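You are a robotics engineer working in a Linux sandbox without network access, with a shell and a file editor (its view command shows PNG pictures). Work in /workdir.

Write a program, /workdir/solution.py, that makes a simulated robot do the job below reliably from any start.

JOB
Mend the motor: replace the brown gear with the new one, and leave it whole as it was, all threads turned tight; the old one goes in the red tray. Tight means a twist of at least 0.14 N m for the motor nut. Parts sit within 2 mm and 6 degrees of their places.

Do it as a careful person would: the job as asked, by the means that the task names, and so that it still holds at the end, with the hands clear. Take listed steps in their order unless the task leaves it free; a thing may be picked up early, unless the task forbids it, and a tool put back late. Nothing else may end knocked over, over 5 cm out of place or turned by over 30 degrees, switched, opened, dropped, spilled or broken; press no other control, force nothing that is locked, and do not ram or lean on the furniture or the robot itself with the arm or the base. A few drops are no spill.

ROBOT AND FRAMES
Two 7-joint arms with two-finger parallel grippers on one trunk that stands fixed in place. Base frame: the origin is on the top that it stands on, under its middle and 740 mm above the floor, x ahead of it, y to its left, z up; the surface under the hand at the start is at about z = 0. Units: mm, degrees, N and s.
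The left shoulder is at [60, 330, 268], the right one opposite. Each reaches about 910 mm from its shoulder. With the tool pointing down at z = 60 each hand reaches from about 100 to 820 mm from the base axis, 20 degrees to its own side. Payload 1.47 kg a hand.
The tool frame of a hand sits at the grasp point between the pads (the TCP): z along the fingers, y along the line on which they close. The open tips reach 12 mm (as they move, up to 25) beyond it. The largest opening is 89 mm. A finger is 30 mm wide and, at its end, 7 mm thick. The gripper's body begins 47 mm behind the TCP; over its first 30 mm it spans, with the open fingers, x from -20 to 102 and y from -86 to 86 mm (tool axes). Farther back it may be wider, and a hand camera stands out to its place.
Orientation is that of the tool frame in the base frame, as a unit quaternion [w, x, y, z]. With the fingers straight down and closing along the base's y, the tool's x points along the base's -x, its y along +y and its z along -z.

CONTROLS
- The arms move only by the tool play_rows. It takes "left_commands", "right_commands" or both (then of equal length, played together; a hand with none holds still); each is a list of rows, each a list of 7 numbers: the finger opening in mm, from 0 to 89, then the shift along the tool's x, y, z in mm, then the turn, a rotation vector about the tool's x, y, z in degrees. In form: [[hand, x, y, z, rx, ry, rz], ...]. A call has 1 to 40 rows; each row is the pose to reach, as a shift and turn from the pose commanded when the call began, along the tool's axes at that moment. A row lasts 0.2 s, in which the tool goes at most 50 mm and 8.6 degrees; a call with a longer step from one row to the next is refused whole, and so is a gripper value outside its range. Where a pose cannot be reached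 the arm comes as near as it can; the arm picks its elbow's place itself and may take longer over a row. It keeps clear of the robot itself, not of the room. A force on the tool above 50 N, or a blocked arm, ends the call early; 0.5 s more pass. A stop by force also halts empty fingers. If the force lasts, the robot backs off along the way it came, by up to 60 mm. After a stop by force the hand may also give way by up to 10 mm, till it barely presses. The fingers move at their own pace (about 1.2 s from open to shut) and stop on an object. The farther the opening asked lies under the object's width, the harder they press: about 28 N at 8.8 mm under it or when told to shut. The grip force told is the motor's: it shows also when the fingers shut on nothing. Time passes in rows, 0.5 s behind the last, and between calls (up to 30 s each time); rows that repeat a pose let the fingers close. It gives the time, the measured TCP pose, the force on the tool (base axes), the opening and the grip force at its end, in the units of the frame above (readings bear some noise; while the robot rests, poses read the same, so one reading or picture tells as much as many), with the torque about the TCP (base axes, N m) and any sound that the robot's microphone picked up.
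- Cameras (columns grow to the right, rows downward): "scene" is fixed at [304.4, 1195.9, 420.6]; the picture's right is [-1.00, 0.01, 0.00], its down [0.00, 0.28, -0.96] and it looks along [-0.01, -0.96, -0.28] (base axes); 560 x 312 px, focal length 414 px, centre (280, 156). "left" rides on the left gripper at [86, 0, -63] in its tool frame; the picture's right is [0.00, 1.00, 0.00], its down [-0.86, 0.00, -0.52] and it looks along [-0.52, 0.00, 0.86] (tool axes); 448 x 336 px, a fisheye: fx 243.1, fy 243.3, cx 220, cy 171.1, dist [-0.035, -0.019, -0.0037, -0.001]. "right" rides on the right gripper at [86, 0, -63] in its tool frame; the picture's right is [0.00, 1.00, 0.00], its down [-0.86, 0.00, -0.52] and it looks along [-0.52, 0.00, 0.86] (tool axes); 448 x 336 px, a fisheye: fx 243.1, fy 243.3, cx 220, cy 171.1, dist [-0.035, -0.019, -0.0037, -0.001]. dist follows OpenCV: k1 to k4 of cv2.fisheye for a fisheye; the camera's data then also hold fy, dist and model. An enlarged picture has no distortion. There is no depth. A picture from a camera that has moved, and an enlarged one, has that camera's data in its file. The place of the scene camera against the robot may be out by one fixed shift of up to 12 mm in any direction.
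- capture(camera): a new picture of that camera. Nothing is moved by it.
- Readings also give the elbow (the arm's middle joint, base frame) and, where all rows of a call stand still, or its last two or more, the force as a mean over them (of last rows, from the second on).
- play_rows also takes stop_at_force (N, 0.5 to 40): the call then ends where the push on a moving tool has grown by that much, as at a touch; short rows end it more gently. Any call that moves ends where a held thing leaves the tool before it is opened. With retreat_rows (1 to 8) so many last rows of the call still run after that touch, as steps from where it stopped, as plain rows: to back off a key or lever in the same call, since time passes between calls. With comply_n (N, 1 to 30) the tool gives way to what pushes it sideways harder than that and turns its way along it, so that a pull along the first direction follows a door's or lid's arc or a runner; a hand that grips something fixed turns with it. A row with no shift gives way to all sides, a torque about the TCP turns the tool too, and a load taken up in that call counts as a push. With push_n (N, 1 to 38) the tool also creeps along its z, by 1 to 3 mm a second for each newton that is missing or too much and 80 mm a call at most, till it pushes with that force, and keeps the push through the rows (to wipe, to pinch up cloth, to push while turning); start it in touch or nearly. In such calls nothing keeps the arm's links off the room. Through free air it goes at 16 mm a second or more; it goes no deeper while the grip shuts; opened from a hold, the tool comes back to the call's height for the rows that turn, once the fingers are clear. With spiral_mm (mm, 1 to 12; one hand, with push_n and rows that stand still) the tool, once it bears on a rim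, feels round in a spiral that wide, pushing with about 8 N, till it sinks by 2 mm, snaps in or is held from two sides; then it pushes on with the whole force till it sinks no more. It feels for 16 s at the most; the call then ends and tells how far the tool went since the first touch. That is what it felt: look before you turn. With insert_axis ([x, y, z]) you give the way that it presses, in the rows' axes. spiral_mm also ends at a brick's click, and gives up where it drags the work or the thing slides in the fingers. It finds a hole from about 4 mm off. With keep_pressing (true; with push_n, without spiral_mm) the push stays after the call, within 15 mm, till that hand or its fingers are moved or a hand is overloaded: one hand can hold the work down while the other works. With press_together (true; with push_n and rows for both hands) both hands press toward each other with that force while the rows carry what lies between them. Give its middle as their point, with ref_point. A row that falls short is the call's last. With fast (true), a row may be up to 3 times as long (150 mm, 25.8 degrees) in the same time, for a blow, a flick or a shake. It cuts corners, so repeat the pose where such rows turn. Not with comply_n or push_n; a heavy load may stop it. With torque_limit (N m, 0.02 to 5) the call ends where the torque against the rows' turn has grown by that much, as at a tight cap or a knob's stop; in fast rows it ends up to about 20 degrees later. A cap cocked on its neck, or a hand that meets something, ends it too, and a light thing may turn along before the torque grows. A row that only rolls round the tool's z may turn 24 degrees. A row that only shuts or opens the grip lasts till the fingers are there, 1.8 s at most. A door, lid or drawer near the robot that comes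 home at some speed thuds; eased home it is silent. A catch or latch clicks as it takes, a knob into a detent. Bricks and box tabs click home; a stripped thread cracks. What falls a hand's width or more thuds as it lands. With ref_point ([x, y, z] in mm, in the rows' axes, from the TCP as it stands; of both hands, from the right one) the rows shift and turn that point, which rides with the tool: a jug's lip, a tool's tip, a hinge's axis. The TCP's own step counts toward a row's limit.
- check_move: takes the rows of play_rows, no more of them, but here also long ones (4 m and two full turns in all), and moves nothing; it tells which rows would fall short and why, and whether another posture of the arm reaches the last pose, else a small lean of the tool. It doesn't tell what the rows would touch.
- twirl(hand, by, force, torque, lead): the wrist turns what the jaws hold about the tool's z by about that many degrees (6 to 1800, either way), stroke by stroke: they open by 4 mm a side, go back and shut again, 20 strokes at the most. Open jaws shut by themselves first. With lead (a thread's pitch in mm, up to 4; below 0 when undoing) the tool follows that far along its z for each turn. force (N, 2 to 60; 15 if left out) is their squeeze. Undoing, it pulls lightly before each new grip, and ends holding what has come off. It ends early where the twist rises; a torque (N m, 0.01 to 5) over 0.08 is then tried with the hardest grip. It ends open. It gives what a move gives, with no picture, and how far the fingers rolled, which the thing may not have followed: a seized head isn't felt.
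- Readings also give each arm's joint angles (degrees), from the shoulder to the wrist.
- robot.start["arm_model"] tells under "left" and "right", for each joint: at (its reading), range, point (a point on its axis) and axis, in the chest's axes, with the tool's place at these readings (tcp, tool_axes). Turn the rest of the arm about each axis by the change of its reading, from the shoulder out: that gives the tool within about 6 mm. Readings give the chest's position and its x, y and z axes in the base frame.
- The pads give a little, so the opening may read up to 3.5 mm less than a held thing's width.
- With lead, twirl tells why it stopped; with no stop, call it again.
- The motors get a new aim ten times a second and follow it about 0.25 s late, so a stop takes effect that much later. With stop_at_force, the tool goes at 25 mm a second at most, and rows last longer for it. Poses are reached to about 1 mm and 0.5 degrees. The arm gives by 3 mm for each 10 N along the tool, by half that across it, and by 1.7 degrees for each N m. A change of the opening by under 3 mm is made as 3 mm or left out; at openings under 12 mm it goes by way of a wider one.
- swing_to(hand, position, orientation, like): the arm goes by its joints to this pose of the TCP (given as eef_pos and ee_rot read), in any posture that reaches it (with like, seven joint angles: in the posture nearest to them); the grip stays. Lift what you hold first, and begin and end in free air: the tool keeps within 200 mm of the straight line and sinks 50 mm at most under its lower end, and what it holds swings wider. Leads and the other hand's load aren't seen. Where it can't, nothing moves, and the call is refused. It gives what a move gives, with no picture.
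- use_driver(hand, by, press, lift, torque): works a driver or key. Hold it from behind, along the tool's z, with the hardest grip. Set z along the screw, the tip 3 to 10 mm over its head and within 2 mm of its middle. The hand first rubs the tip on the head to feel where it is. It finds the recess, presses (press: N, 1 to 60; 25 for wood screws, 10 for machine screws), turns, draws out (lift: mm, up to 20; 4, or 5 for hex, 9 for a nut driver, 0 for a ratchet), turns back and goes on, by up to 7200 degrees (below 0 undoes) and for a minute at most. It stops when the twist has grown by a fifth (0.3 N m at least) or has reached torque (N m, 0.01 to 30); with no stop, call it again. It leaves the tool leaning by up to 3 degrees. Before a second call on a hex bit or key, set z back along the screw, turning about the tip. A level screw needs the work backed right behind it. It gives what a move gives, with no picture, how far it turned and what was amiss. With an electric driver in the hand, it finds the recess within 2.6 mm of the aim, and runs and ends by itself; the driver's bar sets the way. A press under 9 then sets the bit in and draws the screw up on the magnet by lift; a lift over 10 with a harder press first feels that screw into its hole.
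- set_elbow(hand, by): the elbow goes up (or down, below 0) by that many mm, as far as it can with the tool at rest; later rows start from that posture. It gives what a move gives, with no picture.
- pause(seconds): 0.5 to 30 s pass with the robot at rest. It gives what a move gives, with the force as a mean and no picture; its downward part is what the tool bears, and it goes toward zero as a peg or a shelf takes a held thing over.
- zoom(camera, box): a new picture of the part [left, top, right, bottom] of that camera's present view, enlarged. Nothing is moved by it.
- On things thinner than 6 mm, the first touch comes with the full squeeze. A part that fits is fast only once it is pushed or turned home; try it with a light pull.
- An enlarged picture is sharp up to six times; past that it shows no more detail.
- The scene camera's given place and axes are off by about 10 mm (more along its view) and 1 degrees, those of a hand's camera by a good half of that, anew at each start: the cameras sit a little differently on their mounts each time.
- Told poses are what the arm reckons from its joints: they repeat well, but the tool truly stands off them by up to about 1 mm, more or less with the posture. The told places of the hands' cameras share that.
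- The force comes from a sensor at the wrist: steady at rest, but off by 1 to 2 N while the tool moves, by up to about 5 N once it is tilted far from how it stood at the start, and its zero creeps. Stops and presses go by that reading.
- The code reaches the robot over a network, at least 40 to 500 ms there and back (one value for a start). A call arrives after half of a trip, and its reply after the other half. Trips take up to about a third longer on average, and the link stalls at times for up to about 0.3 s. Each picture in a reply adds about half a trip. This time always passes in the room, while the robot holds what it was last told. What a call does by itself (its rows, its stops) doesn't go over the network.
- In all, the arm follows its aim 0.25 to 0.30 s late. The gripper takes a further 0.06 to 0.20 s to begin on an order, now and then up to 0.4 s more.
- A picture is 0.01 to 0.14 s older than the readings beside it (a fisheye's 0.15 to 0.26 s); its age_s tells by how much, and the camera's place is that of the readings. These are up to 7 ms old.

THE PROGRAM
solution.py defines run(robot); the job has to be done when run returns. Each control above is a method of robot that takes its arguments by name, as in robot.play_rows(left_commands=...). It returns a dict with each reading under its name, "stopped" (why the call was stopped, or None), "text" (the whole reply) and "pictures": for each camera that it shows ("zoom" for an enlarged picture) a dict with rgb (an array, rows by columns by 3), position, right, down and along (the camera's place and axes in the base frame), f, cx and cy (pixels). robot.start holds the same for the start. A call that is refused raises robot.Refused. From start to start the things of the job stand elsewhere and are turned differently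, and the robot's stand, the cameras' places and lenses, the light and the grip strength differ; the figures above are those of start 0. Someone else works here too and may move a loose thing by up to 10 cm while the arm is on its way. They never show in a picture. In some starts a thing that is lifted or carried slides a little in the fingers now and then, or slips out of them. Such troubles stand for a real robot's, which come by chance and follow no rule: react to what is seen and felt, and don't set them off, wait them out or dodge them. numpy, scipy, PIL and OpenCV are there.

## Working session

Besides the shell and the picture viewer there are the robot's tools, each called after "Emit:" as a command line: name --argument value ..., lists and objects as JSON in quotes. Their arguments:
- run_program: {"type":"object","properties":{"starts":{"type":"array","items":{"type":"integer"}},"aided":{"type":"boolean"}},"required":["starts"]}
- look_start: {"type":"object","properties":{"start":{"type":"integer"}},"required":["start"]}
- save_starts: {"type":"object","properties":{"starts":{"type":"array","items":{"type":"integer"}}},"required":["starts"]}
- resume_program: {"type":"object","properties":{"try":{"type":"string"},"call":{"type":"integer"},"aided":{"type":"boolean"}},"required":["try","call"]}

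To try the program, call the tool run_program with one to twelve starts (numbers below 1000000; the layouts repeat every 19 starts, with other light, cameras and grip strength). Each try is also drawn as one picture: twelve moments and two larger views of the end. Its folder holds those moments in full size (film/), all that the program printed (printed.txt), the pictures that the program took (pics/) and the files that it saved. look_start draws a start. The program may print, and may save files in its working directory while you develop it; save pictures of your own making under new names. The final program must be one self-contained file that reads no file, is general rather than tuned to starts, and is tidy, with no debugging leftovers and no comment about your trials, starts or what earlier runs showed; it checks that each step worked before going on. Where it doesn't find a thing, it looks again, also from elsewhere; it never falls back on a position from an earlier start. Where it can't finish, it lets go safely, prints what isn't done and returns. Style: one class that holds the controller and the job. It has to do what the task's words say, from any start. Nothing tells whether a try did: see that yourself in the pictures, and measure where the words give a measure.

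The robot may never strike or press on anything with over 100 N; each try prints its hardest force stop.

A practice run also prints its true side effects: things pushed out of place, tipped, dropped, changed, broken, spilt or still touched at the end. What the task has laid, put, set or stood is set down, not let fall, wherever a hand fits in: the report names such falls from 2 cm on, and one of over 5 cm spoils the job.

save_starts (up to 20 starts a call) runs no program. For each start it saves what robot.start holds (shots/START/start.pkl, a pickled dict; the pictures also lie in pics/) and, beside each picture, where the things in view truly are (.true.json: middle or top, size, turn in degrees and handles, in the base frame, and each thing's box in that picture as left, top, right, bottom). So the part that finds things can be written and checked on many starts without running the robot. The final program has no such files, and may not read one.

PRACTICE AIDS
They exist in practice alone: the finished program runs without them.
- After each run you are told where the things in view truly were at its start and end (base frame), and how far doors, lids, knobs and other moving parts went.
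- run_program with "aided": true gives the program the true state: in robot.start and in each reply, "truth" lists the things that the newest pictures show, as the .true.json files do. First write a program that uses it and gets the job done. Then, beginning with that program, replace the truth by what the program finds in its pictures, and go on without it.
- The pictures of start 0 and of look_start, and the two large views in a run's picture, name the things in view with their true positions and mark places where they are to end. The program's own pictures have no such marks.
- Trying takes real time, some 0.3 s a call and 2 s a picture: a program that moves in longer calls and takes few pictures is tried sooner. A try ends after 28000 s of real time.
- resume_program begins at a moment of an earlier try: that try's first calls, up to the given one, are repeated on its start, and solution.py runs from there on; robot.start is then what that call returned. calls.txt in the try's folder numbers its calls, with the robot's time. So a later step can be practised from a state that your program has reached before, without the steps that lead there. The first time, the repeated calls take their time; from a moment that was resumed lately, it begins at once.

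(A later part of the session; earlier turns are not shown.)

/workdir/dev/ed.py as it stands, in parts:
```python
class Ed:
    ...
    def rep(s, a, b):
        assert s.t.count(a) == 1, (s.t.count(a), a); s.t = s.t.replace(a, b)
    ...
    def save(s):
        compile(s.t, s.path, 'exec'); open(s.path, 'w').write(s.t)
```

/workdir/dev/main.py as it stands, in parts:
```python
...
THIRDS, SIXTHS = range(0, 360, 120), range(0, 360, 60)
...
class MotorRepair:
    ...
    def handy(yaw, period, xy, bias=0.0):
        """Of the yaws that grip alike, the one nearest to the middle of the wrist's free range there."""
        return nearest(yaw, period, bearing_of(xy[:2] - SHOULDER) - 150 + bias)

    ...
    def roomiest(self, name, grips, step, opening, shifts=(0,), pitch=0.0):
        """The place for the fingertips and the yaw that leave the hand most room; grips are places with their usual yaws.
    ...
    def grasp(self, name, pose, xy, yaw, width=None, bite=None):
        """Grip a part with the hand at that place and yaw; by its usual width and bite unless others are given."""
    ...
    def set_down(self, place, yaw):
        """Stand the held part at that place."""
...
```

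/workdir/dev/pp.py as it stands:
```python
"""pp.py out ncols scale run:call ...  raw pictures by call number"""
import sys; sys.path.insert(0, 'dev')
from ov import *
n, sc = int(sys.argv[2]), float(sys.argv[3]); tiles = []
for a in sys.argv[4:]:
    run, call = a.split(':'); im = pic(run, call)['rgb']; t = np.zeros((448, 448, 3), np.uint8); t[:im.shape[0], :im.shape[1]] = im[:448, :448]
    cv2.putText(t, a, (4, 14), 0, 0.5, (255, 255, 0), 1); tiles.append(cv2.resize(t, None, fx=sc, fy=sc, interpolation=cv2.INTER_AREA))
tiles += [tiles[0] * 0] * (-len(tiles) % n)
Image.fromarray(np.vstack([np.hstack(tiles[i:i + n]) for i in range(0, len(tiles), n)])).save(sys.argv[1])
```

```bash
cd /workdir; cat dev/main.py | sed -n 780,1114p
```

```text
    def turn_over(self, pose):
        """Lift the upturned retainer by an eye. The right hand takes another eye, rolls it over and hands it back."""
        arms = pose[3] + np.array(THIRDS)
        eyes = pose[:3] + leaning(pose).apply([[*(PIN_CIRCLE * heading(a)), 0] for a in arms])
        xy, yaw = self.roomiest('retainer', [(eye, self.handy(a + 180, 360, eye)) for eye, a in zip(eyes, arms)], 360, 28)
        self.grasp('retainer', pose, xy, yaw, width=16, bite=xy[2] - pose[2] - 3)
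        to_eye = self.facing(yaw).inv().apply(eyes[np.linalg.norm(eyes - xy, axis=1).argmin() - 1] + [0, 0, 1.5] - self.tcp)
        eye, yaw = HANDOVER - [0, PIN_CIRCLE, 0], -150
        self.move(dict(z=240, step=30))
        self.swing(*(eye - self.facing(yaw).apply(to_eye)), yaw)
        try:
            self.now = self.robot.swing_to(hand='right', position=(eye - [0, 85, 0]).tolist(),
                                           orientation=[0.5 ** 0.5, -0.5 ** 0.5, 0, 0], like=[45, -25, 0, 142, 115, 50, -35])
            self.move_right(20, eye - [0, 15, 0] - self.now['right_eef_pos'])
            self.move_right(0)
            if self.now['right_gripper_width'] > 1:
                self.release()
                self.move_right(0, roll=180)
                self.grasp('retainer', np.r_[HANDOVER - [0, 0, 1.5], -90, 0, 0],
                           HANDOVER[:2] - PIN_CIRCLE * heading(yaw), yaw, width=16, bite=-2)
        finally:
            self.move_right(20)
            self.clear_right_hand()
            self.lying['retainer'] = np.r_[HANDOVER[:2], BOARD_Z, 0, 0, 0]
        raise RuntimeError('the retainer had to be turned over')

    def grope(self, name, xy, yaw):
        """Grip a small part however it stands, with the fingertips down on the bench. Tells whether it is held."""
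        part = PARTS[name]
        self.travel(xy, self.height_at(xy, name) + 2 * part['radius'] + 45, yaw, grip=2 * part['radius'] + 15)
        self.move(dict(z=20, step=5), stop_at_force=4)
        self.move(dict(z=self.tcp[2] + 2))
        self.move(dict(grip=0))
        if not (part['height'] - 3 < self.now['left_gripper_width'] < 2 * part['radius'] + 5
                and self.move(dict(z=self.aim[2] + 20, step=4), stop_at_force=6)):
            self.blocked.append(yaw)
            self.open_and_rise(2 * part['radius'])
            return False
        self.held, self.offset, self.empty, self.blocked = name, np.array([0, 0, 26.0]), 2.0, []
        return True

    def tip_over(self, name, xy, long):
        """Take a small part that leans or stands on its rim, and lay it flat where there is room.

        If there was one to take, the step has to begin anew.
        """
        part = PARTS[name]
        opening = 2 * part['radius'] + 15
        usual = self.handy(long - 90, 180, xy)
        if not self.grope(name, *self.roomiest(name, [(np.r_[xy, BOARD_Z], usual)], 15, opening, (0, 6, -6))):
            return
        self.lift()
        place, yaw = self.roomiest(name, [(place, self.home) for place in self.open_places(name)], 15, opening, pitch=45)
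        if abs(self.now['left_gripper_width'] - part['height']) < 2.5:
            self.set_down(place, self.handy(yaw + 90, 180, place))
            self.grope(name, place, yaw)
        if self.held:
            self.travel(place[:2] - 10 * heading(yaw + 180), 65, yaw)
            if not self.move(dict(pitch=45, turn=4), {}, stop_at_force=10):
                self.blocked.append(yaw)
            self.move(dict(z=BOARD_Z + 15, step=3), stop_at_force=3)
            self.release()
        self.lying[name], self.misses = np.r_[place, 0, 0, 0], []
        raise RuntimeError(f'the {name} had to be laid flat')

    def open_and_rise(self, width):
        self.move(dict(grip=width + 9), dict(z=self.aim[2] + 12, step=6), dict(z=self.aim[2] + 45, step=25))

    def release(self):
        name, self.lying[self.held] = self.held, np.r_[self.tcp + self.hang, self.yaw + self.twist, 0, 0]
        self.held = None
        self.open_and_rise(PARTS[name]['width'])

    def lift(self):
        """Take the held part up, clear of the axle if it is on the motor."""
        clear = AXLE_TOP + 4 - self.hang[2]
        if not self.near_motor(self.aim, 60) or self.aim[2] > clear:
            return
        if self.held == 'nut' and self.near_motor(self.aim, 5):
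            self.unscrew()
        elif self.held == 'bearing' and self.near_motor(self.aim, 5):
            self.wring(clear)
        elif not self.move(dict(z=min(self.aim[2] + 55, clear), step=5), stop_at_force=14):
            name = self.held
            self.move(dict(z=self.aim[2] - 25, step=3), stop_at_force=6)
            self.release()
            raise RuntimeError(f'the {name} was stuck')

    def wring(self, z):
        """Work a tight part along the axle by turning it to and fro, which takes little axial force."""
        start, yaw = self.aim[2], self.yaw
        count = 2 * int(np.ceil(abs(z - start) / 9))
        for i in range(0, count, 2):
            there, back = (start + (z - start) * (i + k) / count for k in (1, 2))
            self.move(dict(z=there, yaw=yaw - 130), dict(z=back, yaw=yaw))
            if self.force[2] > 25:
                return

    def set_down(self, place, yaw):
        """Stand the held part at that place."""
        name = self.held
        self.travel(place[:2] - self.facing(yaw).apply(self.offset)[:2], place[2] + 16 - self.hang[2], yaw)
        self.move(dict(z=self.aim[2] - 36, step=2.5), stop_at_force=3)
        self.release()
        self.lying[name][2] = place[2]
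        self.fallen.discard(name)

    def lower_into(self, place):
        """Lower the held part over its axle or pin, feeling for the bore and the mesh."""
        part, hang, yaw = PARTS[self.held], self.hang, self.yaw
        low = place[2] - hang[2]
        floor = max(low, place[2] + part['bite'] + self.reach_of_tips(part['width']) - 1)
        twists = iter((1, -1, 2, -2, 3) * 2)
        for _ in range(8):
            if self.aim[2] > floor + 1.5:
                self.move(dict(z=low - 1.2, step=5), stop_at_force=10)
            self.note('lowered', self.tcp[2] + hang[2] - place[2])
            if self.tcp[2] < floor + 1.5:
                return
            if abs(self.tcp[2] + hang[2] - part.get('mesh', 0)) < 2.5:
                self.move(dict(z=self.aim[2] + 2), dict(yaw=yaw + next(twists) * (3.5 if part is GEAR else 1.5)))
            else:
                self.move({}, {}, push_n=8, spiral_mm=3)
        raise RuntimeError(f'the {self.held} did not go down')

    def press_home(self, name, place):
        """Press on a part with the fingertips astride its axle, and feel whether it is down in its seat."""
        part = PARTS[name]
        opening = 15 if part['width'] < 30 else 22
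        top = place[2] + part['height'] + self.reach_of_tips(opening)
        self.move(dict(xy=place, grip=opening), {}, dict(z=min(self.aim[2], top + 24), step=15))
        self.move(dict(z=top - 14, step=4), stop_at_force=8)
        proud = self.tcp[2] - top
        self.note('proud', name, proud)
        self.move(dict(z=AXLE_TOP + 40, step=20))
        self.lying[name][:3] = place + [0, 0, max(proud, 0)]
        if abs(proud) > 1.5:
            raise RuntimeError(f'the {name} did not sit in its place')

    def attempt(self, step, *names):
        """Run a step; after a setback, put away what is in the hand and begin the step anew. Tells whether it worked."""
        for tries in range(10):
            try:
                self.put_away()
                if names and not tries:
                    self.overviews[1:], self.misses = [self.overview()], []
                step(*names)
                return True
            except (RuntimeError, self.robot.Refused) as setback:
                print('Setback:', setback)
                self.note('SETBACK', str(setback))
        return False

    def put_away(self):
        """Take what the hand holds to the tray or to its parking place."""
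        if self.held:
            self.lift()
            place = np.r_[self.find_tray(), BOARD_Z + 4] if self.held == 'brown gear' else self.spots[self.held]
            self.set_down(place, self.grip_yaw(self.held))

    def grip_yaw(self, name):
        """The tool's yaw for a part that is turned as in the motor: flat on its facets, or between the gears."""
        if PARTS[name] is GEAR:
            return self.handy(self.built_yaw['gear set'], 180, self.motor)
        return self.home + PARTS[name].get('facet', 0)

    def plan_grip(self, name, pose):
        """The place and yaw of the hand for a loose part: flat on its facets, and clear of what is round it."""
        part, yaw = PARTS[name], self.grip_yaw(name)
        if name == 'nut':
            yaw = nearest(pose[3] - 90, 60, yaw)
        elif part['period']:
            yaw += nearest(pose[3] - self.built_yaw[name], part['period'], 0)
        step = 60 if name == 'nut' else int(2 * part.get('facet', 15))
        parked = np.linalg.norm(pose[:2] - self.spots.get(name, self.tray)[:2]) < 8 and not self.blocked
        place = pose[:3] + leaning(pose).apply([0, 0, (part['bite'] + part['height']) / 2])
        place[2] = pose[2] + part['bite']
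        return self.roomiest(name, [(place, yaw)], step, part['width'] + 12, (0,) if parked else (0, 8, -8))

    def pick_up(self, name):
        """Take a part that is out of its seat."""
        pose = self.find_loose(name)
        self.grasp(name, pose, *self.plan_grip(name, pose))
        self.lift()

    def regrip(self, xy, yaw):
        """The legs that let go of the nut, turn back and grip it anew."""
        return [dict(grip=PARTS['nut']['width'] + 9), dict(xy=xy), dict(yaw=yaw), dict(grip=0)]

    def unscrew(self):
        """Undo the held nut by half turns, with a light pull after each, until it lifts off."""
        start = self.handy(self.yaw, 60, self.motor, -100)
        xy, z, legs = self.motor, self.aim[2], self.regrip(self.motor, start) if abs(self.yaw - start) > 1 else []
        for _ in range(24):
            z += PITCH / 2
            self.move(*legs, dict(z=z, yaw=start + 180), dict(z=z + 2.5), {})
            if self.force[2] > -3 and self.move(dict(z=z + 14, step=4), stop_at_force=7):
                self.twist = nearest(self.twist, 60, 90)
                return
            xy = xy + 0.05 * self.force[:2]
            legs = [dict(z=z)] + self.regrip(xy, start)
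        self.release()
        raise RuntimeError('the nut did not come off')

    def screw_down(self, start):
        """Run the held nut down its thread by half turns, until it meets the washer."""
        xy, z, legs = self.aim[:2], self.aim[2] - 1, []
        for stroke in range(20):
            z -= PITCH / 2
            near_seat = z + self.hang[2] < PARTS['nut']['seat'] + 1
            if legs:
                self.move(*legs)
            if not self.move(dict(z=z, yaw=start - 180, turn=9 if near_seat else 23.5), torque_limit=0.12):
                self.note('nut seated', stroke, self.yaw, self.tcp[2] + self.hang[2])
                if self.tighten(xy, start):
                    return True
                start = nearest(self.yaw, 60, start)
            xy = xy + 0.05 * self.force[:2]
            legs = self.regrip(xy, start)
        return False

    def tighten(self, xy, start):
        """Turn on in small steps. Tells whether the twist has reached TIGHT and stays there."""
        yaw = nearest(self.yaw, 60, start - 50)
        self.move(*self.regrip(xy, yaw), {})
        width, twists = self.now['left_gripper_width'], []
        for turned in np.arange(2.5, 60, 2.5):
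            self.move(dict(yaw=yaw - turned))
            twists.append(self.now['left_moment'][2])
            if len(twists) > 2 and (np.mean(twists[-3:]) > TIGHT or self.now['left_gripper_width'] > width + 1):
                break
        self.note('twists', twists, self.now['left_gripper_width'] - width)
        return np.mean(twists[-3:]) > 0.8 * TIGHT

    # ------------------------------------------------------------------ the job

    def worn_pin(self, gears):
        """The place of the pin that the brown gear came on."""
        return gears[:2] + PIN_CIRCLE * heading(gears[3])

    def find_brown_gear(self):
        gears = self.find_in_motor('gear set', self.home)
        picture = self.close_up(gears[:3] + [0, 0, 12], 52)
        brown = [self.brownness(picture, np.r_[gears[:2] + PIN_CIRCLE * heading(gears[3] + a), gears[2]]) for a in THIRDS]
        if max(brown) - np.median(brown) < 0.08:
            raise RuntimeError('no brown gear was found')
        self.built_yaw['gear set'] = gears[3] + THIRDS[int(np.argmax(brown))]
        self.good_gears = [np.r_[gears[:2] + PIN_CIRCLE * heading(self.built_yaw['gear set'] + a), gears[2]] for a in THIRDS[1:]]

    def take_off(self, name):
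        """Take a part from the motor to its parking place, or to the tray."""
        part, yaw = PARTS[name], self.grip_yaw(name)
        if name not in self.lying:
            if part is GEAR or name == 'retainer':
                gears = self.find_in_motor('gear set', yaw)
                pose = np.r_[self.worn_pin(gears) if part is GEAR else gears[:2], part['seat'], gears[3:]]
                self.built_yaw[name] = pose[3]
            elif name == 'nut':
                pose = self.find_in_motor(name, yaw)
                yaw = self.handy(pose[3] - 90, 60, self.motor, -100)
            else:
                pose = self.find_in_motor(name, yaw)
            self.grasp(name, pose, pose, yaw)
            self.put_away()
        self.check_on(name)

    def check_on(self, name):
        """See that a part lies in its parking place or has been set down in the tray; if not, put it there."""
        for _ in range(2):
            pose = self.find_loose(name)
            goal = self.find_tray() if name == 'brown gear' else self.spots[name]
            if np.linalg.norm(pose[:2] - goal[:2]) < 25 and pose[2] < BOARD_Z + 12 and 'brown gear' not in self.fallen:
                return
            self.pick_up(name)
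            self.put_away()
        raise RuntimeError(f'the {name} did not stay where it was put')

    def put_on(self, name):
        """Fetch a part, fit it to the motor and feel that it is home."""
        part = PARTS[name]
        yaw = self.handy(self.home, 1, self.motor, 75) if name == 'nut' else self.grip_yaw(name)
        self.pick_up(name)
        under = self.find_in_motor(part['on'], yaw)
        self.check_hand()
        if name in ('retainer', 'shell'):
            self.move(dict(yaw=nearest((under[3] if name == 'retainer' else self.built_yaw[name]) - self.twist, part['period'], yaw)))
        place = np.r_[self.worn_pin(under) if part is GEAR else under[:2], part['seat']]
        self.move(dict(xy=place[:2] - self.hang[:2], step=20), {})
        done = True
        if name in ('bearing', 'nut'):
            self.move(dict(z=AXLE_TOP - 8 - self.hang[2], step=3), stop_at_force=4)
            self.note('touch', name, self.tcp[2] + self.hang[2])
        if name == 'nut':
            done = self.screw_down(yaw)
        elif name == 'bearing':
            for deeper in (2, 6):
                self.wring(place[2] - self.hang[2] - deeper)
            self.move(dict(z=self.tcp[2]))
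        else:
            self.lower_into(place)
        self.release()
        self.press_home(name, place)
        if not done:
            raise RuntimeError('the nut did not turn tight')
        del self.lying[name]

    def withdraw(self):
        """Set down what may still be held, if need be right where it is, and take the hand up."""
        with contextlib.suppress(RuntimeError, self.robot.Refused):
            self.put_away()
        with contextlib.suppress(RuntimeError, self.robot.Refused):
            if self.held:
                self.move(dict(z=BOARD_Z - self.hang[2], step=5), stop_at_force=4)
                self.release()
        self.move(dict(z=max(self.aim[2], 300), step=30))

    def mend(self):
        covers = ('nut', 'washer', 'shell', 'bearing', 'retainer')
        steps = [(self.clear_right_hand,), (self.find_motor,), (self.survey,), (self.find_new_gear,),
                 *((self.take_off, name) for name in covers),
                 (self.find_brown_gear,), (self.take_off, 'brown gear'), (self.put_on, 'new gear'),
                 *((self.put_on, name) for name in covers[::-1]), (self.check_on, 'brown gear')]
        while steps and self.attempt(*steps[0]):
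            steps.pop(0)
        self.withdraw()
        left = [' '.join([step.__name__.replace('_', ' '), *names]) for step, *names in steps]
        print('Not done: ' + ', '.join(left) if left else 'The motor is mended.')

    def note(self, *what):
        pass


def run(robot):
    MotorRepair(robot).mend()
```

```bash
cd /workdir; cat dev/hook.py; cat dev/flip.py; cat dev/sb.sh dev/lg.sh dev/sum.sh; ls tries | tail -15 2>/dev/null; ls
```

```text
# ---- development hook
import traceback
np.set_printoptions(precision=2, suppress=True, linewidth=220)
class _Tap:
    def __init__(s, robot):
        s._r = robot; s.setbacks = 0; s.start = robot.start; s.Refused = robot.Refused; s.log = open('log.txt', 'w'); s.n = 0; s.t = 0; s.truth = {}
    def w(s, line):
        s.log.write(line + '\n'); s.log.flush()
    def __getattr__(s, name):
        f = getattr(s._r, name)
        def call(**kw):
            r = f(**kw); s.n += 1; s.t = r.get('t', s.t)
            opts = {k: v for k, v in kw.items() if 'commands' not in k and k not in ('hand', 'camera', 'box', 'like', 'orientation')}
            if name in ('capture', 'zoom'):
                t = r.get('truth'); t = (t if isinstance(t, list) else t.get('things', [])) if t else []
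                news = []
                for o in t:
                    if 'centre' in o and 'plug' not in o['name'] and 'lead' not in o['name']:
                        v = (o['centre'], o.get('yaw'), o.get('tilt'))
                        if v not in s.truth.setdefault(o['name'], [])[-(3 if o['name'] == 'gear' else 1):]: s.truth[o['name']].append(v); news.append(f"{o['name']} {v[0]} y{v[1]} t{v[2]}")
                s.w(f"#{s.n} {name} " + '; '.join(news))
            else:
                extra = [l for l in r['text'].split('\n') if not l.startswith(('right_', 'chest', 'left_', 't:', 'truth', 'left joints allow', 'right joints allow'))]
                q = Rotation.from_quat(np.roll(r['left_ee_rot'], -1)).as_matrix()
                s.w(f"#{s.n} t={s.t} {name[:4]} {opts or ''} p={r['left_eef_pos']} y={np.degrees(np.arctan2(-q[1,0], -q[0,0])):.1f} F={r['left_wrist_force']} Mz={r['left_moment'][2]} w={r["left_gripper_width"]}{" R" + str(r["right_eef_pos"]) + str(r["right_gripper_width"]) + str(r["right_wrist_force"]) if "right_commands" in kw or kw.get("hand") == "right" else ""} j={np.round(r['left_joint angles']).astype(int).tolist()} " + ' | '.join(extra)[:260])
            return r
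        return call
def _note(self, *what):
    if what[0] == 'SETBACK':
        self.robot.setbacks += 1
        if self.robot.setbacks > 11: raise KeyError('too many setbacks')
    self.robot.w('    ' + ' '.join(str(np.round(w, 2)) if not isinstance(w, (str, dict)) and w is not None else str(w) for w in what))
MotorRepair.note = _note
def run(robot):
    tap = _Tap(robot)
    if 'left' not in robot.start.get('pictures', {}):   # resumed
        tap.start = dict(tap.pause(seconds=0.5), pictures=tap.capture(camera='left')['pictures'])
    job = MotorRepair(tap)
    try:
        job.mend()
    except Exception as e:
        tap.w(traceback.format_exc()); print('FAILED', repr(e), tap.n)


# ---- development only: lay the retainer down upside down, to practise turning it over
def run(robot):
    tap = _Tap(robot); job = MotorRepair(tap)
    plain = job.attempt
    def attempt(step, *names):
        ok = plain(step, *names)
        if ok and step.__name__ == 'take_off' and names == ('retainer',):
            pose = job.lying['retainer'].copy()
            job.grasp('retainer', pose, *job.plan_grip('retainer', pose))
            job.move(dict(z=240))
            yaw = job.handy(-90 - job.twist, 120, HANDOVER, 30)
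            job.swing(*(HANDOVER - [0, 0, 1.5] - job.facing(yaw).apply(job.offset)), yaw)
            eye = HANDOVER - [0, PIN_CIRCLE, 0]
            job.now = tap.swing_to(hand='right', position=(eye - [0, 85, 0]).tolist(), orientation=[0.5 ** 0.5, -0.5 ** 0.5, 0, 0], like=[45, -25, 0, 142, 115, 50, -35])
            job.move_right(9, eye - [0, 21, 0] - job.now['right_eef_pos']); job.move_right(0)
            job.release(); job.move_right(0, roll=180)
            job.grasp('retainer', np.r_[HANDOVER - [0, 0, 1.5], -90, 0, 0], HANDOVER[:2] - PIN_CIRCLE * heading(-150), -150, width=16, bite=-2)
            job.move_right(20); job.clear_right_hand()
            job.set_down(job.spots['retainer'] + [0, 0, 11], job.home + int(robot.start['left_eef_pos'][0] * 10) % 90 - 45)
            tap.w('    FLIPPED')
            ok = plain(step, *names)
        return ok
    job.attempt = attempt
    try:
        job.mend()
    except Exception as e:
        tap.w(traceback.format_exc()[-900:]); print('FAILED', repr(e), tap.n)
#!/bin/bash
# sb.sh run nth before after [width]: log around the nth setback
n=$(grep -n SETBACK runs/$1/log.txt | sed -n "$2p" | cut -d: -f1)
sed -n "$((n-$3)),$((n+$4))p" runs/$1/log.txt | sed -e 's/ j=\[[^]]*\]//' -e 's/stopped in row/STOP/' -e 's/ (left hand): the force on the tool changed.*//' -e "s/{'stop_at_force': \([0-9]*\)}/sf\1/" -e 's/  */ /g' | cut -c1-${5:-170}
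#!/bin/bash
# compact log: lg.sh run from to [width]
awk -v a=$2 -v b=$3 '/^#/{n=substr($1,2)+0} n>=a && n<=b' runs/$1/log.txt | sed -e 's/ j=\[[^]]*\]//' -e 's/stopped in row/STOP/' -e 's/ (left hand): the force on the tool changed.*//' -e "s/{'stop_at_force': \([0-9]*\)}/sf\1/" -e 's/  */ /g' | cut -c1-${4:-150}
#!/bin/bash
# sum.sh run: drops, where the part was next seen, setbacks
awk '/DROP/{d=$0; sub(/.*DROP \(./,"",d); n=d; sub(/., .*/,"",n); sub(/new |brown /,"",n); w=1; print "  DROP", d; next} /SETBACK/{print "   ", last, $0} /^#/{last=$1} w&&/zoom/{k=split($0,a,"; "); for(i=1;i<=k;i++) if(index(a[i],n)&&!index(a[i],"board")&&(n!="gear"||!index(a[i],"retainer"))){print "    seen", last, a[i]; w=0}}' runs/$1/log.txt | sed 's/np\.//; s/#[0-9]* zoom //; s/  */ /g; s/SETBACK //' | grep -v slipped
dev
pics
runs
shots
solution.py
start0ls: cannot access 'tries': No such file or directory
```

```bash
cd /workdir; rm -f /tmp/m.png; bash dev/lg.sh 035_start200 160 200 200; ls runs/035_start200 runs/035_start200/pics | head -30; python3 dev/pp.py /tmp/m.png 2 1.5 035_start200:174 035_start200:172
```

```text
#160 t=364.0 play p=[361.8, 227.1, 44.9] y=-110.4 F=[-0.5, -0.4, -0.3] Mz=0.0 w=20.5 
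#161 t=366.8 play p=[217.6, 165.4, 182.2] y=-111.5 F=[-0.4, 0.0, -0.3] Mz=-0.02 w=0.0 STOP 11 (left hand): the held thing left the tool; the commanded pose is now the measured one
#162 t=368.1 paus {'seconds': 0.5} p=[217.6, 165.4, 182.0] y=-111.5 F=[-0.4, 0.0, -0.2] Mz=-0.01 w=0.0 
#163 t=369.7 play p=[217.8, 165.4, 182.0] y=-111.5 F=[-0.2, -0.2, -0.5] Mz=-0.01 w=28.8 
 SETBACK the retainer slipped out of the fingers
#164 t=370.8 play p=[217.8, 165.5, 182.0] y=-111.5 F=[-0.3, -0.3, -0.3] Mz=-0.01 w=28.8 
#165 t=372.0 swin {'position': [217.6, 165.4, 182.2]} p=[217.8, 165.5, 182.0] y=-111.5 F=[-0.2, -0.3, -0.5] Mz=-0.01 w=28.8 
#166 t=374.1 play p=[289.9, 196.5, 177.1] y=-156.5 F=[-0.6, -0.1, -0.1] Mz=-0.02 w=28.8 
#167 zoom gear [253.0, 197.0, 81.0] y-133.0 t0; blue gear retainer [331.0, 189.0, 19.0] y25.0 t180
 fit retainer loose=0 share=0.12 [299. 188.89 12. -80.18 0. 0. ] [ 9.26 -7.43 0. 24.92 0. 0. ]
 fit retainer loose=1 share=0.19 [300.71 189.83 24.37 -80.29 -1.74 4.49] [10.97 -6.48 12.37 24.81 -1.74 4.49]
#168 t=376.1 play p=[289.7, 196.0, 240.0] y=-156.5 F=[-0.3, -0.3, -0.3] Mz=-0.01 w=28.8 
#169 t=377.9 swin {'position': [262.02788986070016, 167.4653592214031, 340.0]} p=[261.8, 167.6, 340.6] y=-133.8 F=[-0.4, 0.1, -0.6] Mz=-0.03 w=28.8 
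#170 t=379.9 play p=[261.9, 167.6, 340.4] y=-133.9 F=[-0.3, 0.2, -0.5] Mz=-0.03 w=88.8 
#171 zoom gear [208.0, 209.0, 81.0] y-135.0 t0; gear [220.0, 164.0, 81.0] y-135.0 t0
 search retainer [289.74 196.31] [ 0.87 332.94 181.91 12. ] [ 0.32 348.54 203.51 12. ] [ 0.31 343.74 157.31 12. ] [ 0.31 305.34 186.71 35. ]
#172 zoom 
 fit retainer loose=1 share=0.85 [ 332.52 182.52 22.1 -125.5 -4.62 -2.7 ] [-0.41 0.61 10.1 0.45 -4.62 -2.7 ]
#173 t=386.6 play p=[332.3, 182.6, 177.2] y=-132.1 F=[-0.3, -0.1, -0.5] Mz=-0.01 w=30.8 
#174 zoom 
 fit retainer loose=0 share=0.49 [ 332.81 182.57 22.1 -125.49 0. 0. ] [0.29 0.05 0. 0.01 0. 0. ]
 fit retainer loose=1 share=0.54 [ 333.12 183. 23.43 -125.3 -0.79 -0.99] [0.59 0.48 1.32 0.2 3.83 1.72]
#175 zoom 
 upturned [-0.02 -0.01 0.01 0.05 0.14 0.18 0.19 0.22 0.25 0.25 0.26 0.26]
#176 t=391.3 play p=[321.1, 207.3, 177.2] y=-65.6 F=[-0.2, -0.2, -0.4] Mz=-0.02 w=27.5 
#177 t=397.7 play sf5 p=[322.0, 207.2, 50.6] y=-65.5 F=[-0.6, 0.6, 0.7] Mz=-0.02 w=27.5 STOP 27
#178 t=399.5 play p=[321.1, 207.1, 95.5] y=-65.6 F=[-0.4, -0.1, -0.6] Mz=-0.03 w=24.8 
 SETBACK the retainer could not be gripped
#179 t=402.7 play p=[289.4, 196.8, 176.6] y=-156.5 F=[-0.3, 0.0, -0.4] Mz=-0.01 w=30.8 
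#180 zoom 
 fit retainer loose=0 share=0.12 [ 293.6 199.28 12. -105.34 0. 0. ] [ 3.87 2.97 0. -0.23 0. 0. ]
 fit retainer loose=1 share=0.17 [ 295.19 201.9 24.55 -109.02 -3.14 2.57] [ 5.45 5.58 12.55 -3.91 -3.14 2.57]
#181 t=404.5 play p=[289.4, 196.9, 239.4] y=-156.5 F=[-0.9, 0.2, -0.5] Mz=-0.02 w=30.8 
#182 t=406.1 swin {'position': [262.02788986070016, 167.4653592214031, 340.0]} p=[262.0, 167.7, 339.8] y=-133.7 F=[-0.3, 0.5, -0.7] Mz=-0.03 w=30.8 
#183 t=408.2 play p=[261.9, 167.5, 340.0] y=-133.9 F=[-0.3, 0.5, -0.4] Mz=-0.03 w=88.8 
#184 zoom 
 search retainer [289.74 196.31] [ 0.88 332.94 181.31 12. ] [ 0.33 348.54 203.51 12. ] [ 0.31 343.74 156.71 12. ] [ 0.31 305.34 186.11 35. ]
#185 zoom 
 fit retainer loose=1 share=0.84 [ 332.71 182.42 21.79 -125.48 -4.6 -2.79] [-0.23 1.11 9.79 0.46 -4.6 -2.79]
#186 t=414.7 play p=[332.7, 182.1, 176.8] y=-131.7 F=[-0.4, -0.1, -0.2] Mz=-0.01 w=30.0 
#187 zoom 
 fit retainer loose=0 share=0.49 [ 332.8 182.41 21.79 -125.52 0. 0. ] [ 0.09 -0.01 0. -0.03 0. 0. ]
 fit retainer loose=1 share=0.55 [ 333.16 182.94 23.39 -125.25 -1.05 -1.26] [0.45 0.52 1.6 0.23 3.55 1.53]
#188 zoom 
 upturned [-0.03 -0.01 0.01 0.07 0.16 0.18 0.19 0.22 0.25 0.25 0.26 0.26]
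#189 t=419.4 play p=[321.3, 207.2, 176.9] y=-65.6 F=[-0.6, 0.3, -0.4] Mz=-0.02 w=27.2 
#190 t=425.8 play sf5 p=[321.4, 207.2, 50.8] y=-65.6 F=[-0.5, 0.4, 1.1] Mz=-0.02 w=27.2 STOP 27
#191 t=427.7 play p=[321.3, 206.4, 95.6] y=-65.6 F=[-0.1, 0.0, -0.8] Mz=-0.02 w=24.0 
 SETBACK the retainer could not be gripped
#192 t=430.7 play p=[290.0, 197.3, 176.3] y=-156.6 F=[-0.3, 0.3, -0.4] Mz=-0.01 w=30.0 
#193 zoom 
 fit retainer loose=0 share=0.14 [298.84 188.86 12. -80.21 0. 0. ] [ 9.1 -7.45 0. 24.89 0. 0. ]
 fit retainer loose=1 share=0.20 [300.87 189.73 24.12 -79.94 -0.95 2.42] [11.13 -6.59 12.12 25.17 -0.95 2.42]
#194 t=432.6 play p=[289.3, 196.5, 240.2] y=-156.6 F=[-0.2, -0.1, -0.5] Mz=-0.01 w=30.0 
#195 t=434.2 swin {'position': [262.02788986070016, 167.4653592214031, 340.0]} p=[261.6, 166.9, 339.9] y=-133.7 F=[-0.3, 0.3, -0.7] Mz=-0.03 w=30.0 
#196 t=436.1 play p=[261.8, 167.0, 339.7] y=-133.8 F=[-0.2, 0.3, -0.8] Mz=-0.02 w=88.8 
#197 zoom 
 search retainer [289.74 196.31] [ 0.87 332.34 181.31 12. ] [ 0.32 348.54 203.51 12. ] [ 0.32 343.74 156.71 12. ] [ 0.32 305.34 186.11 35. ]
#198 zoom 
 fit retainer loose=1 share=0.85 [ 332.41 182.34 21.83 -125.51 -4.53 -2.74] [ 0.07 1.03 9.83 0.43 -4.53 -2.74]
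#199 t=442.5 play p=[331.9, 182.6, 177.0] y=-131.7 F=[0.1, 0.4, -0.7] Mz=-0.02 w=29.5 
#200 zoom 
 fit retainer loose=0 share=0.42 [ 332.57 182.54 21.83 -125.5 0. 0. ] [0.16 0.2 0. 0.01 0. 0. ]
 fit retainer loose=1 share=0.53 [ 332.95 183.07 23.44 -125.33 -0.97 -0.9 ] [0.54 0.73 1.61 0.18 3.56 1.85]
runs/035_start200:
calls.txt
film
film.png
log.txt
pics
printed.txt
solution.py

runs/035_start200/pics:
000_left.json
000_left.png
000_right.json
000_right.png
000_scene.json
000_scene.png
005_zoom.json
005_zoom.png
006_zoom.json
006_zoom.png
009_zoom.json
009_zoom.png
011_zoom.json
011_zoom.png
013_zoom.json
013_zoom.png
016_zoom.json
016_zoom.png
021_left.json
021_left.png
```

View /tmp/m.png

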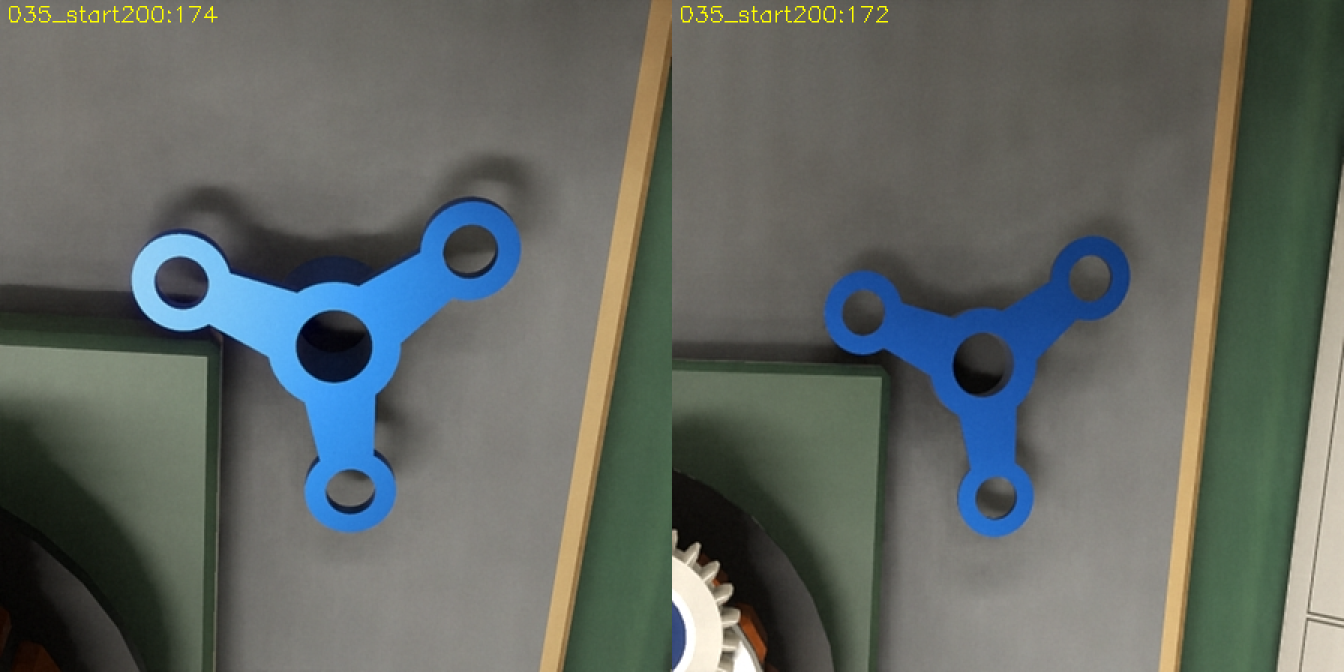

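```bash
cd /workdir; grep -h -o -E "(washer|bearing|nut)[a-z ]* \[[0-9.]+, [0-9.]+, (2[4-9]|3[0-4])\.0\] y[-0-9.None]+ t(0|180)" runs/03[0-5]_*/log.txt | sort | uniq -c | sort -rn | head -20; cat dev/ed.py; grep -n "PAD\|24 \*" dev/main.py
```

```text
      1 bearing [294.0, 214.0, 30.0] y-140.0 t0
class Ed:
    def __init__(s, path='dev/main.py'): s.path = path; s.t = open(path).read()
    def rep(s, a, b):
        assert s.t.count(a) == 1, (s.t.count(a), a); s.t = s.t.replace(a, b)
    def between(s, a, b, new):
        assert s.t.count(a) == 1, (s.t.count(a), a); i = s.t.index(a); k = s.t.index(b, i); s.t = s.t[:i] + new + s.t[k:]
    def save(s):
        compile(s.t, s.path, 'exec'); open(s.path, 'w').write(s.t)
58:PAD = 8.0
534:        heights = BOARD_Z * cv2.dilate(board, np.ones((7, 7))) + PAD * (cv2.erode(board, np.ones((5, 5))) & ~bare)
535:        squares = [24 * (np.abs((xy - at) @ np.c_[heading(yaw), heading(yaw + 90)]).max(axis=2) < half)
602:        sightings = (self.search('new gear', [BOARD_Z + PAD], near) for near in (self.middle, None))
604:        self.spots['new gear'] = np.r_[pose[:2], BOARD_Z + PAD]
```

```bash
cd /workdir; cp dev/main.py dev/main_v6.py; python3 - <<'E'
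import sys; sys.path.insert(0,'dev')
from ed import Ed
e=Ed()
e.rep("squares = [24 * (","squares = [26 * (")
e.rep("if self.relief(pose[:2]) > 25:","if self.relief(pose[:2]) > 30:")
e.rep('''        """Lift the upturned retainer by an eye. The right hand takes another eye, rolls it over and hands it back."""
        arms = pose[3] + np.array(THIRDS)
''','''        """Lift the upturned retainer by an eye. The right hand takes another eye, rolls it over and hands it back.

        A grip with the camera over the hub leaves that hand no room; it only serves to bring the retainer into the open.
        """
        self.lying['retainer'], spot, arms = pose, self.spots['retainer'], pose[3] + np.array(THIRDS)
''')
e.rep('''        xy, yaw = self.roomiest('retainer', [(eye, self.handy(a + 180, 360, eye)) for eye, a in zip(eyes, arms)], 360, 28)
        self.grasp('retainer', pose, xy, yaw, width=16, bite=xy[2] - pose[2] - 3)
''','''        xy, yaw = self.roomiest('retainer', [(eye, self.handy(a + 180, 360, eye)) for eye, a in zip(eyes, arms)],
                                360 if np.linalg.norm(pose[:2] - spot[:2]) < 8 else 180, 28)
        self.grasp('retainer', pose, xy, yaw, width=16, bite=xy[2] - pose[2] - 3)
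        if self.offset[0] > 0:
            self.set_down(spot + [0, 0, 11], self.home + 90)
            raise RuntimeError('the upturned retainer had to be moved into the open')
''')
e.save()
E
cat dev/main.py dev/hook.py > solution.py; cat dev/t6.py | head -30
```

```text
import sys; sys.path.insert(0, 'dev')
from ov import *
tiles = []
for run in sys.argv[2:]:
    j, log = job(run)
    call, motor, tray, home = re.findall(r'#(\d+) capture[^\n]*\n    survey \[([^\]]*)\] \[([^\]]*)\] (\S+)', log)[0]
    j.motor, j.tray, j.home = nums(motor), nums(tray), float(home); j.middle = (j.motor + j.tray[:2]) / 2
    p = pic(run, call); xy, bare, plain = j.bare_bench(p); spots = j.plan_spots(xy, bare, plain)
    im = np.nan_to_num(j.sample(p, p['rgb'].astype(np.float32), np.dstack([xy, np.full(bare.shape, 12.)]))).astype(np.uint8)
    im[bare, 1] = np.minimum(im[bare, 1].astype(int) + 50, 255)
    im[~plain & ~bare, 0] = 255
    for n, s in (spots or {}).items():
        i = np.unravel_index(np.linalg.norm(xy - s[:2], axis=2).argmin(), bare.shape)
        cv2.circle(im, (int(i[1]), int(i[0])), int(PARTS[n]['radius'] / 2), (255, 255, 0), 1); cv2.putText(im, n[0], (int(i[1]) - 3, int(i[0]) + 3), 0, .35, (255, 0, 0))
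    print(run, spots and {n[0]: (int((s[:2] - j.motor) @ heading(j.home + 180)), int(j.far_side(s[:2]))) for n, s in spots.items()}, spots and (int(np.linalg.norm(spots['shell'][:2] - SHOULDER)), spots['shell'][2]))
    tiles.append(im[60:])
tiles += [tiles[0] * 0] * (-len(tiles) % 4)
Image.fromarray(np.vstack([np.hstack(tiles[i:i + 4]) for i in range(0, len(tiles), 4)])).save(sys.argv[1])
```

```bash
cd /workdir; sed -i 's/self.set_down(spot + \[0, 0, 11\], self.home + 90)/self.set_down(spot + [0, 0, 11], self.home)/' dev/main.py; cat dev/main.py dev/hook.py > solution.py; grep -n "spot + \[0" solution.py
```

```text
792:            self.set_down(spot + [0, 0, 11], self.home)
```

Emit:
run_program --starts '[200]' --aided true

```text
start 200: the program ran to its end; ended at 627 s after 304 calls; force stops 0; side effects: none; picture: runs/036_start200/film.png
truly, at the start (base frame, mm): gear middle [416.0, 426.0, 26.0], turned -135.0 degrees; motor shell middle [227.0, 190.0, 83.0], turned -135.0 degrees; red axle washer middle [227.0, 190.0, 124.0], turned -135.0 degrees; motor nut middle [227.0, 190.0, 134.0], turned -135.0 degrees; red tray top [504.0, 479.0, 16.0], turned -135.0 degrees; hub motor leaflet middle [466.0, 73.0, 133.0], turned -135.0 degrees; motor core middle [227.0, 190.0, 74.0], turned -135.0 degrees; motor parts board middle [373.0, 291.0, 10.0], turned -135.0 degrees; red tray middle [504.0, 479.0, 24.0], turned -135.0 degrees
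truly, at the end (base frame, mm): gear middle [208.0, 209.0, 81.0], turned -135.0 degrees; gear middle [253.0, 197.0, 81.0], turned -135.0 degrees; blue gear retainer middle [223.0, 194.0, 94.0], turned -135.0 degrees; axle bearing middle [227.0, 189.0, 105.0], turned -138.0 degrees; motor shell middle [228.0, 189.0, 83.0], turned -135.0 degrees; red axle washer middle [102.0, 217.0, 3.0], turned 68.0 degrees; motor nut middle [368.0, 295.0, 20.0], turned 17.0 degrees; brown gear middle [505.0, 478.0, 22.0], turned -135.0 degrees; red tray top [504.0, 478.0, 16.0], turned -135.0 degrees; motor core middle [227.0, 190.0, 74.0], turned -135.0 degrees; motor parts board middle [373.0, 291.0, 10.0], turned -135.0 degrees; hub motor leaflet middle [466.0, 73.0, 133.0], turned -135.0 degrees
Setback: the washer slipped out of the fingers
Setback: the arm was stopped on its way
Setback: the arm was stopped on its way
Setback: the arm was stopped on its way
Setback: the arm was stopped on its way
Setback: the arm was stopped on its way
Setback: the arm was stopped on its way
Setback: the arm was stopped on its way
Setback: the arm was stopped on its way
Setback: the arm was stopped on its way
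Not done: put on washer, put on nut, check on brown gear
```

```bash
cd /workdir; sed -i 's/XXXX//' dev/sb.sh; n=$(grep -n SETBACK runs/036_start200/log.txt | sed -n 1p | cut -d: -f1); sed -n "$((n-6)),$((n+42))p" runs/036_start200/log.txt | sed -e 's/stopped in row/STOP/' -e "s/{'stop_at_force': \([0-9]*\)}/sf\1/" -e 's/  */ /g' | cut -c1-330
```

```text
 fit washer loose=1 share=0.82 [ 215.4 163.79 155.58 -133.88 -0.5 0.19] [-0.68 -0.02 -0.42 0. -0.5 0.19]
 offset [ 0.36 -0.64 25.6 ] [ 0.23 -0. 25.6 ] 0.0
#226 t=492.7 play p=[226.9, 188.9, 181.3] y=-111.2 F=[-0.3, 0.4, -0.7] Mz=-0.02 w=23.2 j=[6, -61, 31, 164, 28, 75, 83] 
#227 t=494.0 play sf10 p=[226.8, 188.5, 167.4] y=-111.3 F=[-0.1, 0.4, -0.3] Mz=-0.02 w=0.0 j=[6, -60, 32, 166, 29, 73, 83] STOP 4 (left hand): the held thing left the tool; the commanded pose is now the measured one
#228 t=495.4 paus {'seconds': 0.5} p=[226.9, 188.5, 167.4] y=-111.2 F=[0.0, 0.4, -0.3] Mz=-0.02 w=0.0 j=[6, -60, 32, 166, 29, 73, 83] 
#229 t=497.0 play p=[226.8, 188.5, 167.4] y=-111.2 F=[0.0, 0.4, -0.3] Mz=-0.02 w=32.0 j=[6, -60, 32, 166, 29, 73, 83] 
 SETBACK the washer slipped out of the fingers
#230 t=499.9 play p=[227.1, 188.4, 202.0] y=158.9 F=[-0.4, 0.3, -0.6] Mz=-0.02 w=32.0 j=[28, -55, 10, 162, 9, 73, 10] 
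#231 zoom red axle washer [102.0, 217.0, 3.0] y68.0 t0
 fit washer loose=0 share=0.00 [ 219.06 191.37 122. -133.88 0. 0. ] [-7.8 3. 0. 0. 0. 0. ]
 fit washer loose=1 share=0.00 [ 219.06 191.37 122. -133.88 0. 0. ] [-7.8 3. 0. 0. 0. 0. ]
#232 t=501.4 play p=[226.9, 188.5, 240.3] y=158.9 F=[-0.1, 0.2, -0.7] Mz=-0.02 w=32.0 j=[28, -55, 10, 156, 8, 79, 10] 
#233 t=503.9 swin {'position': [199.13549538797065, 159.54217166241432, 340.0]} p=[199.1, 159.1, 340.3] y=-133.9 F=[-0.3, 0.8, -0.7] Mz=-0.03 w=32.0 j=[33, -52, 16, 138, 3, 93, 90] 
#234 t=505.8 play p=[199.2, 159.2, 339.9] y=-133.9 F=[-0.3, 0.9, -0.8] Mz=-0.04 w=88.8 j=[33, -52, 16, 138, 3, 93, 89] 
#235 zoom 
 search washer [226.86 188.37] [ 0.49 106.86 217.17 12. ]
#236 zoom 
 fit washer loose=1 share=0.98 [ 97.08 218.08 -7.16 -133.88 1.95 5.23] [ -9.78 0.91 -19.16 0. 1.95 5.23]
#237 t=512.3 play p=[112.6, 208.9, 201.8] y=55.0 F=[-0.3, 0.1, -0.6] Mz=0.0 w=33.2 j=[95, -89, -19, 170, -18, 97, -33] left hand out of reach, approached as far as the arm can: row 22 (row 22: the arm would meet the robot's body; short by 7.0 mm and 7.0 degrees)
 SETBACK the arm was stopped on its way
#238 t=513.3 play p=[112.4, 208.6, 201.9] y=55.1 F=[-0.2, 0.6, -0.7] Mz=-0.02 w=33.2 j=[96, -87, -18, 169, -18, 97, -33] 
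#239 t=514.5 swin {'position': [112.6, 208.9, 201.8]} p=[112.5, 208.8, 201.8] y=55.1 F=[-0.2, 0.4, -0.6] Mz=0.0 w=33.2 j=[93, -86, -17, 169, -17, 96, -35] 
#240 t=517.3 play p=[226.9, 189.2, 201.6] y=158.7 F=[-0.1, 0.5, -0.4] Mz=-0.01 w=33.2 j=[50, -55, -8, 162, -7, 72, 26] 
#241 zoom 
 fit washer loose=0 share=0.00 [ 230.46 194.37 122. -133.88 0. 0. ] [3.6 6. 0. 0. 0. 0. ]
 fit washer loose=1 share=0.00 [ 230.46 194.37 122. -133.88 0. 0. ] [3.6 6. 0. 0. 0. 0. ]
#242 t=518.8 play p=[227.0, 188.6, 239.9] y=158.6 F=[-0.1, 0.4, -0.2] Mz=0.0 w=33.2 j=[50, -55, -7, 156, -6, 79, 26] 
#243 t=521.1 swin {'position': [199.13549538797065, 159.54217166241432, 340.0]} p=[199.0, 159.2, 339.8] y=-133.7 F=[-0.3, 0.6, -0.7] Mz=-0.03 w=33.2 j=[33, -52, 17, 138, 3, 93, 90] 
#244 t=522.9 play p=[199.0, 159.3, 339.7] y=-133.7 F=[0.0, 0.8, -0.6] Mz=-0.02 w=88.8 j=[33, -52, 17, 138, 3, 93, 90] 
#245 zoom 
 search washer [226.86 188.37] [ 0.46 106.86 217.17 12. ]
#246 zoom 
 fit washer loose=1 share=0.98 [ 97. 218.32 -7.32 -133.88 1.49 4.47] [ -9.86 1.14 -19.32 0. 1.49 4.47]
#247 t=530.3 play p=[124.1, 202.9, 220.3] y=44.7 F=[-0.2, 0.4, -0.2] Mz=-0.01 w=32.8 j=[68, -79, -6, 167, -3, 91, -69] left hand out of reach, approached as far as the arm can: row 23 (row 23: the arm would meet the robot's body; short by 7.0 mm and 8.0 degrees)
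 SETBACK the arm was stopped on its way
#248 t=531.3 play p=[123.8, 202.2, 220.7] y=44.7 F=[-0.8, 0.3, -0.3] Mz=-0.01 w=32.8 j=[69, -77, -3, 166, -3, 91, -68] 
#249 t=532.4 swin {'position': [124.1, 202.9, 220.3]} p=[123.7, 202.3, 220.6] y=44.7 F=[-0.3, 0.4, -0.5] Mz=-0.02 w=32.8 j=[69, -77, -3, 166, -3, 91, -67] 
#250 t=536.6 play p=[226.5, 188.9, 201.4] y=-111.2 F=[-0.5, 0.5, -0.6] Mz=-0.01 w=32.8 j=[27, -55, 11, 162, 10, 73, 99] 
#251 zoom 
 fit washer loose=0 share=0.00 [ 222.06 182.37 122. -133.88 0. 0. ] [-4.8 -6. 0. 0. 0. 0. ]
 fit washer loose=1 share=0.00 [ 222.06 182.37 122. -133.88 0. 0. ] [-4.8 -6. 0. 0. 0. 0. ]
#252 t=538.1 play p=[226.9, 188.9, 240.4] y=-111.3 F=[-0.4, 0.4, -0.3] Mz=-0.01 w=32.8 j=[27, -56, 10, 156, 8, 79, 100] 
#253 t=539.5 swin {'position': [199.13549538797065, 159.54217166241432, 340.0]} p=[199.2, 158.9, 340.3] y=-134.0 F=[-0.1, 0.6, -0.7] Mz=-0.02 w=32.8 j=[34, -52, 16, 138, 3, 93, 90] 
#254 t=541.6 play p=[199.4, 159.1, 339.8] y=-133.8 F=[-0.1, 0.7, -0.8] Mz=-0.03 w=88.8 j=[34, -52, 16, 138, 3, 93, 90] 
#255 zoom 
 search washer [226.86 188.37] [ 0.46 106.86 217.17 12. ]
#256 zoom 
 fit washer loose=1 share=0.97 [ 96.82 218.17 -7.4 -133.88 1.75 4.65] [-10.05 1. -19.4 0. 1.75 4.65]
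#257 t=548.1 play p=[103.9, 214.8, 188.3] y=79.3 F=[-0.3, 0.3, -0.6] Mz=0.0 w=33.2 j=[58, -89, 7, 174, 8, 94, -42] left hand out of reach, approached as far as the arm can: row 18 (row 18: the arm would meet the robot's body; short by 3.0 mm and 2.0 degrees)
```

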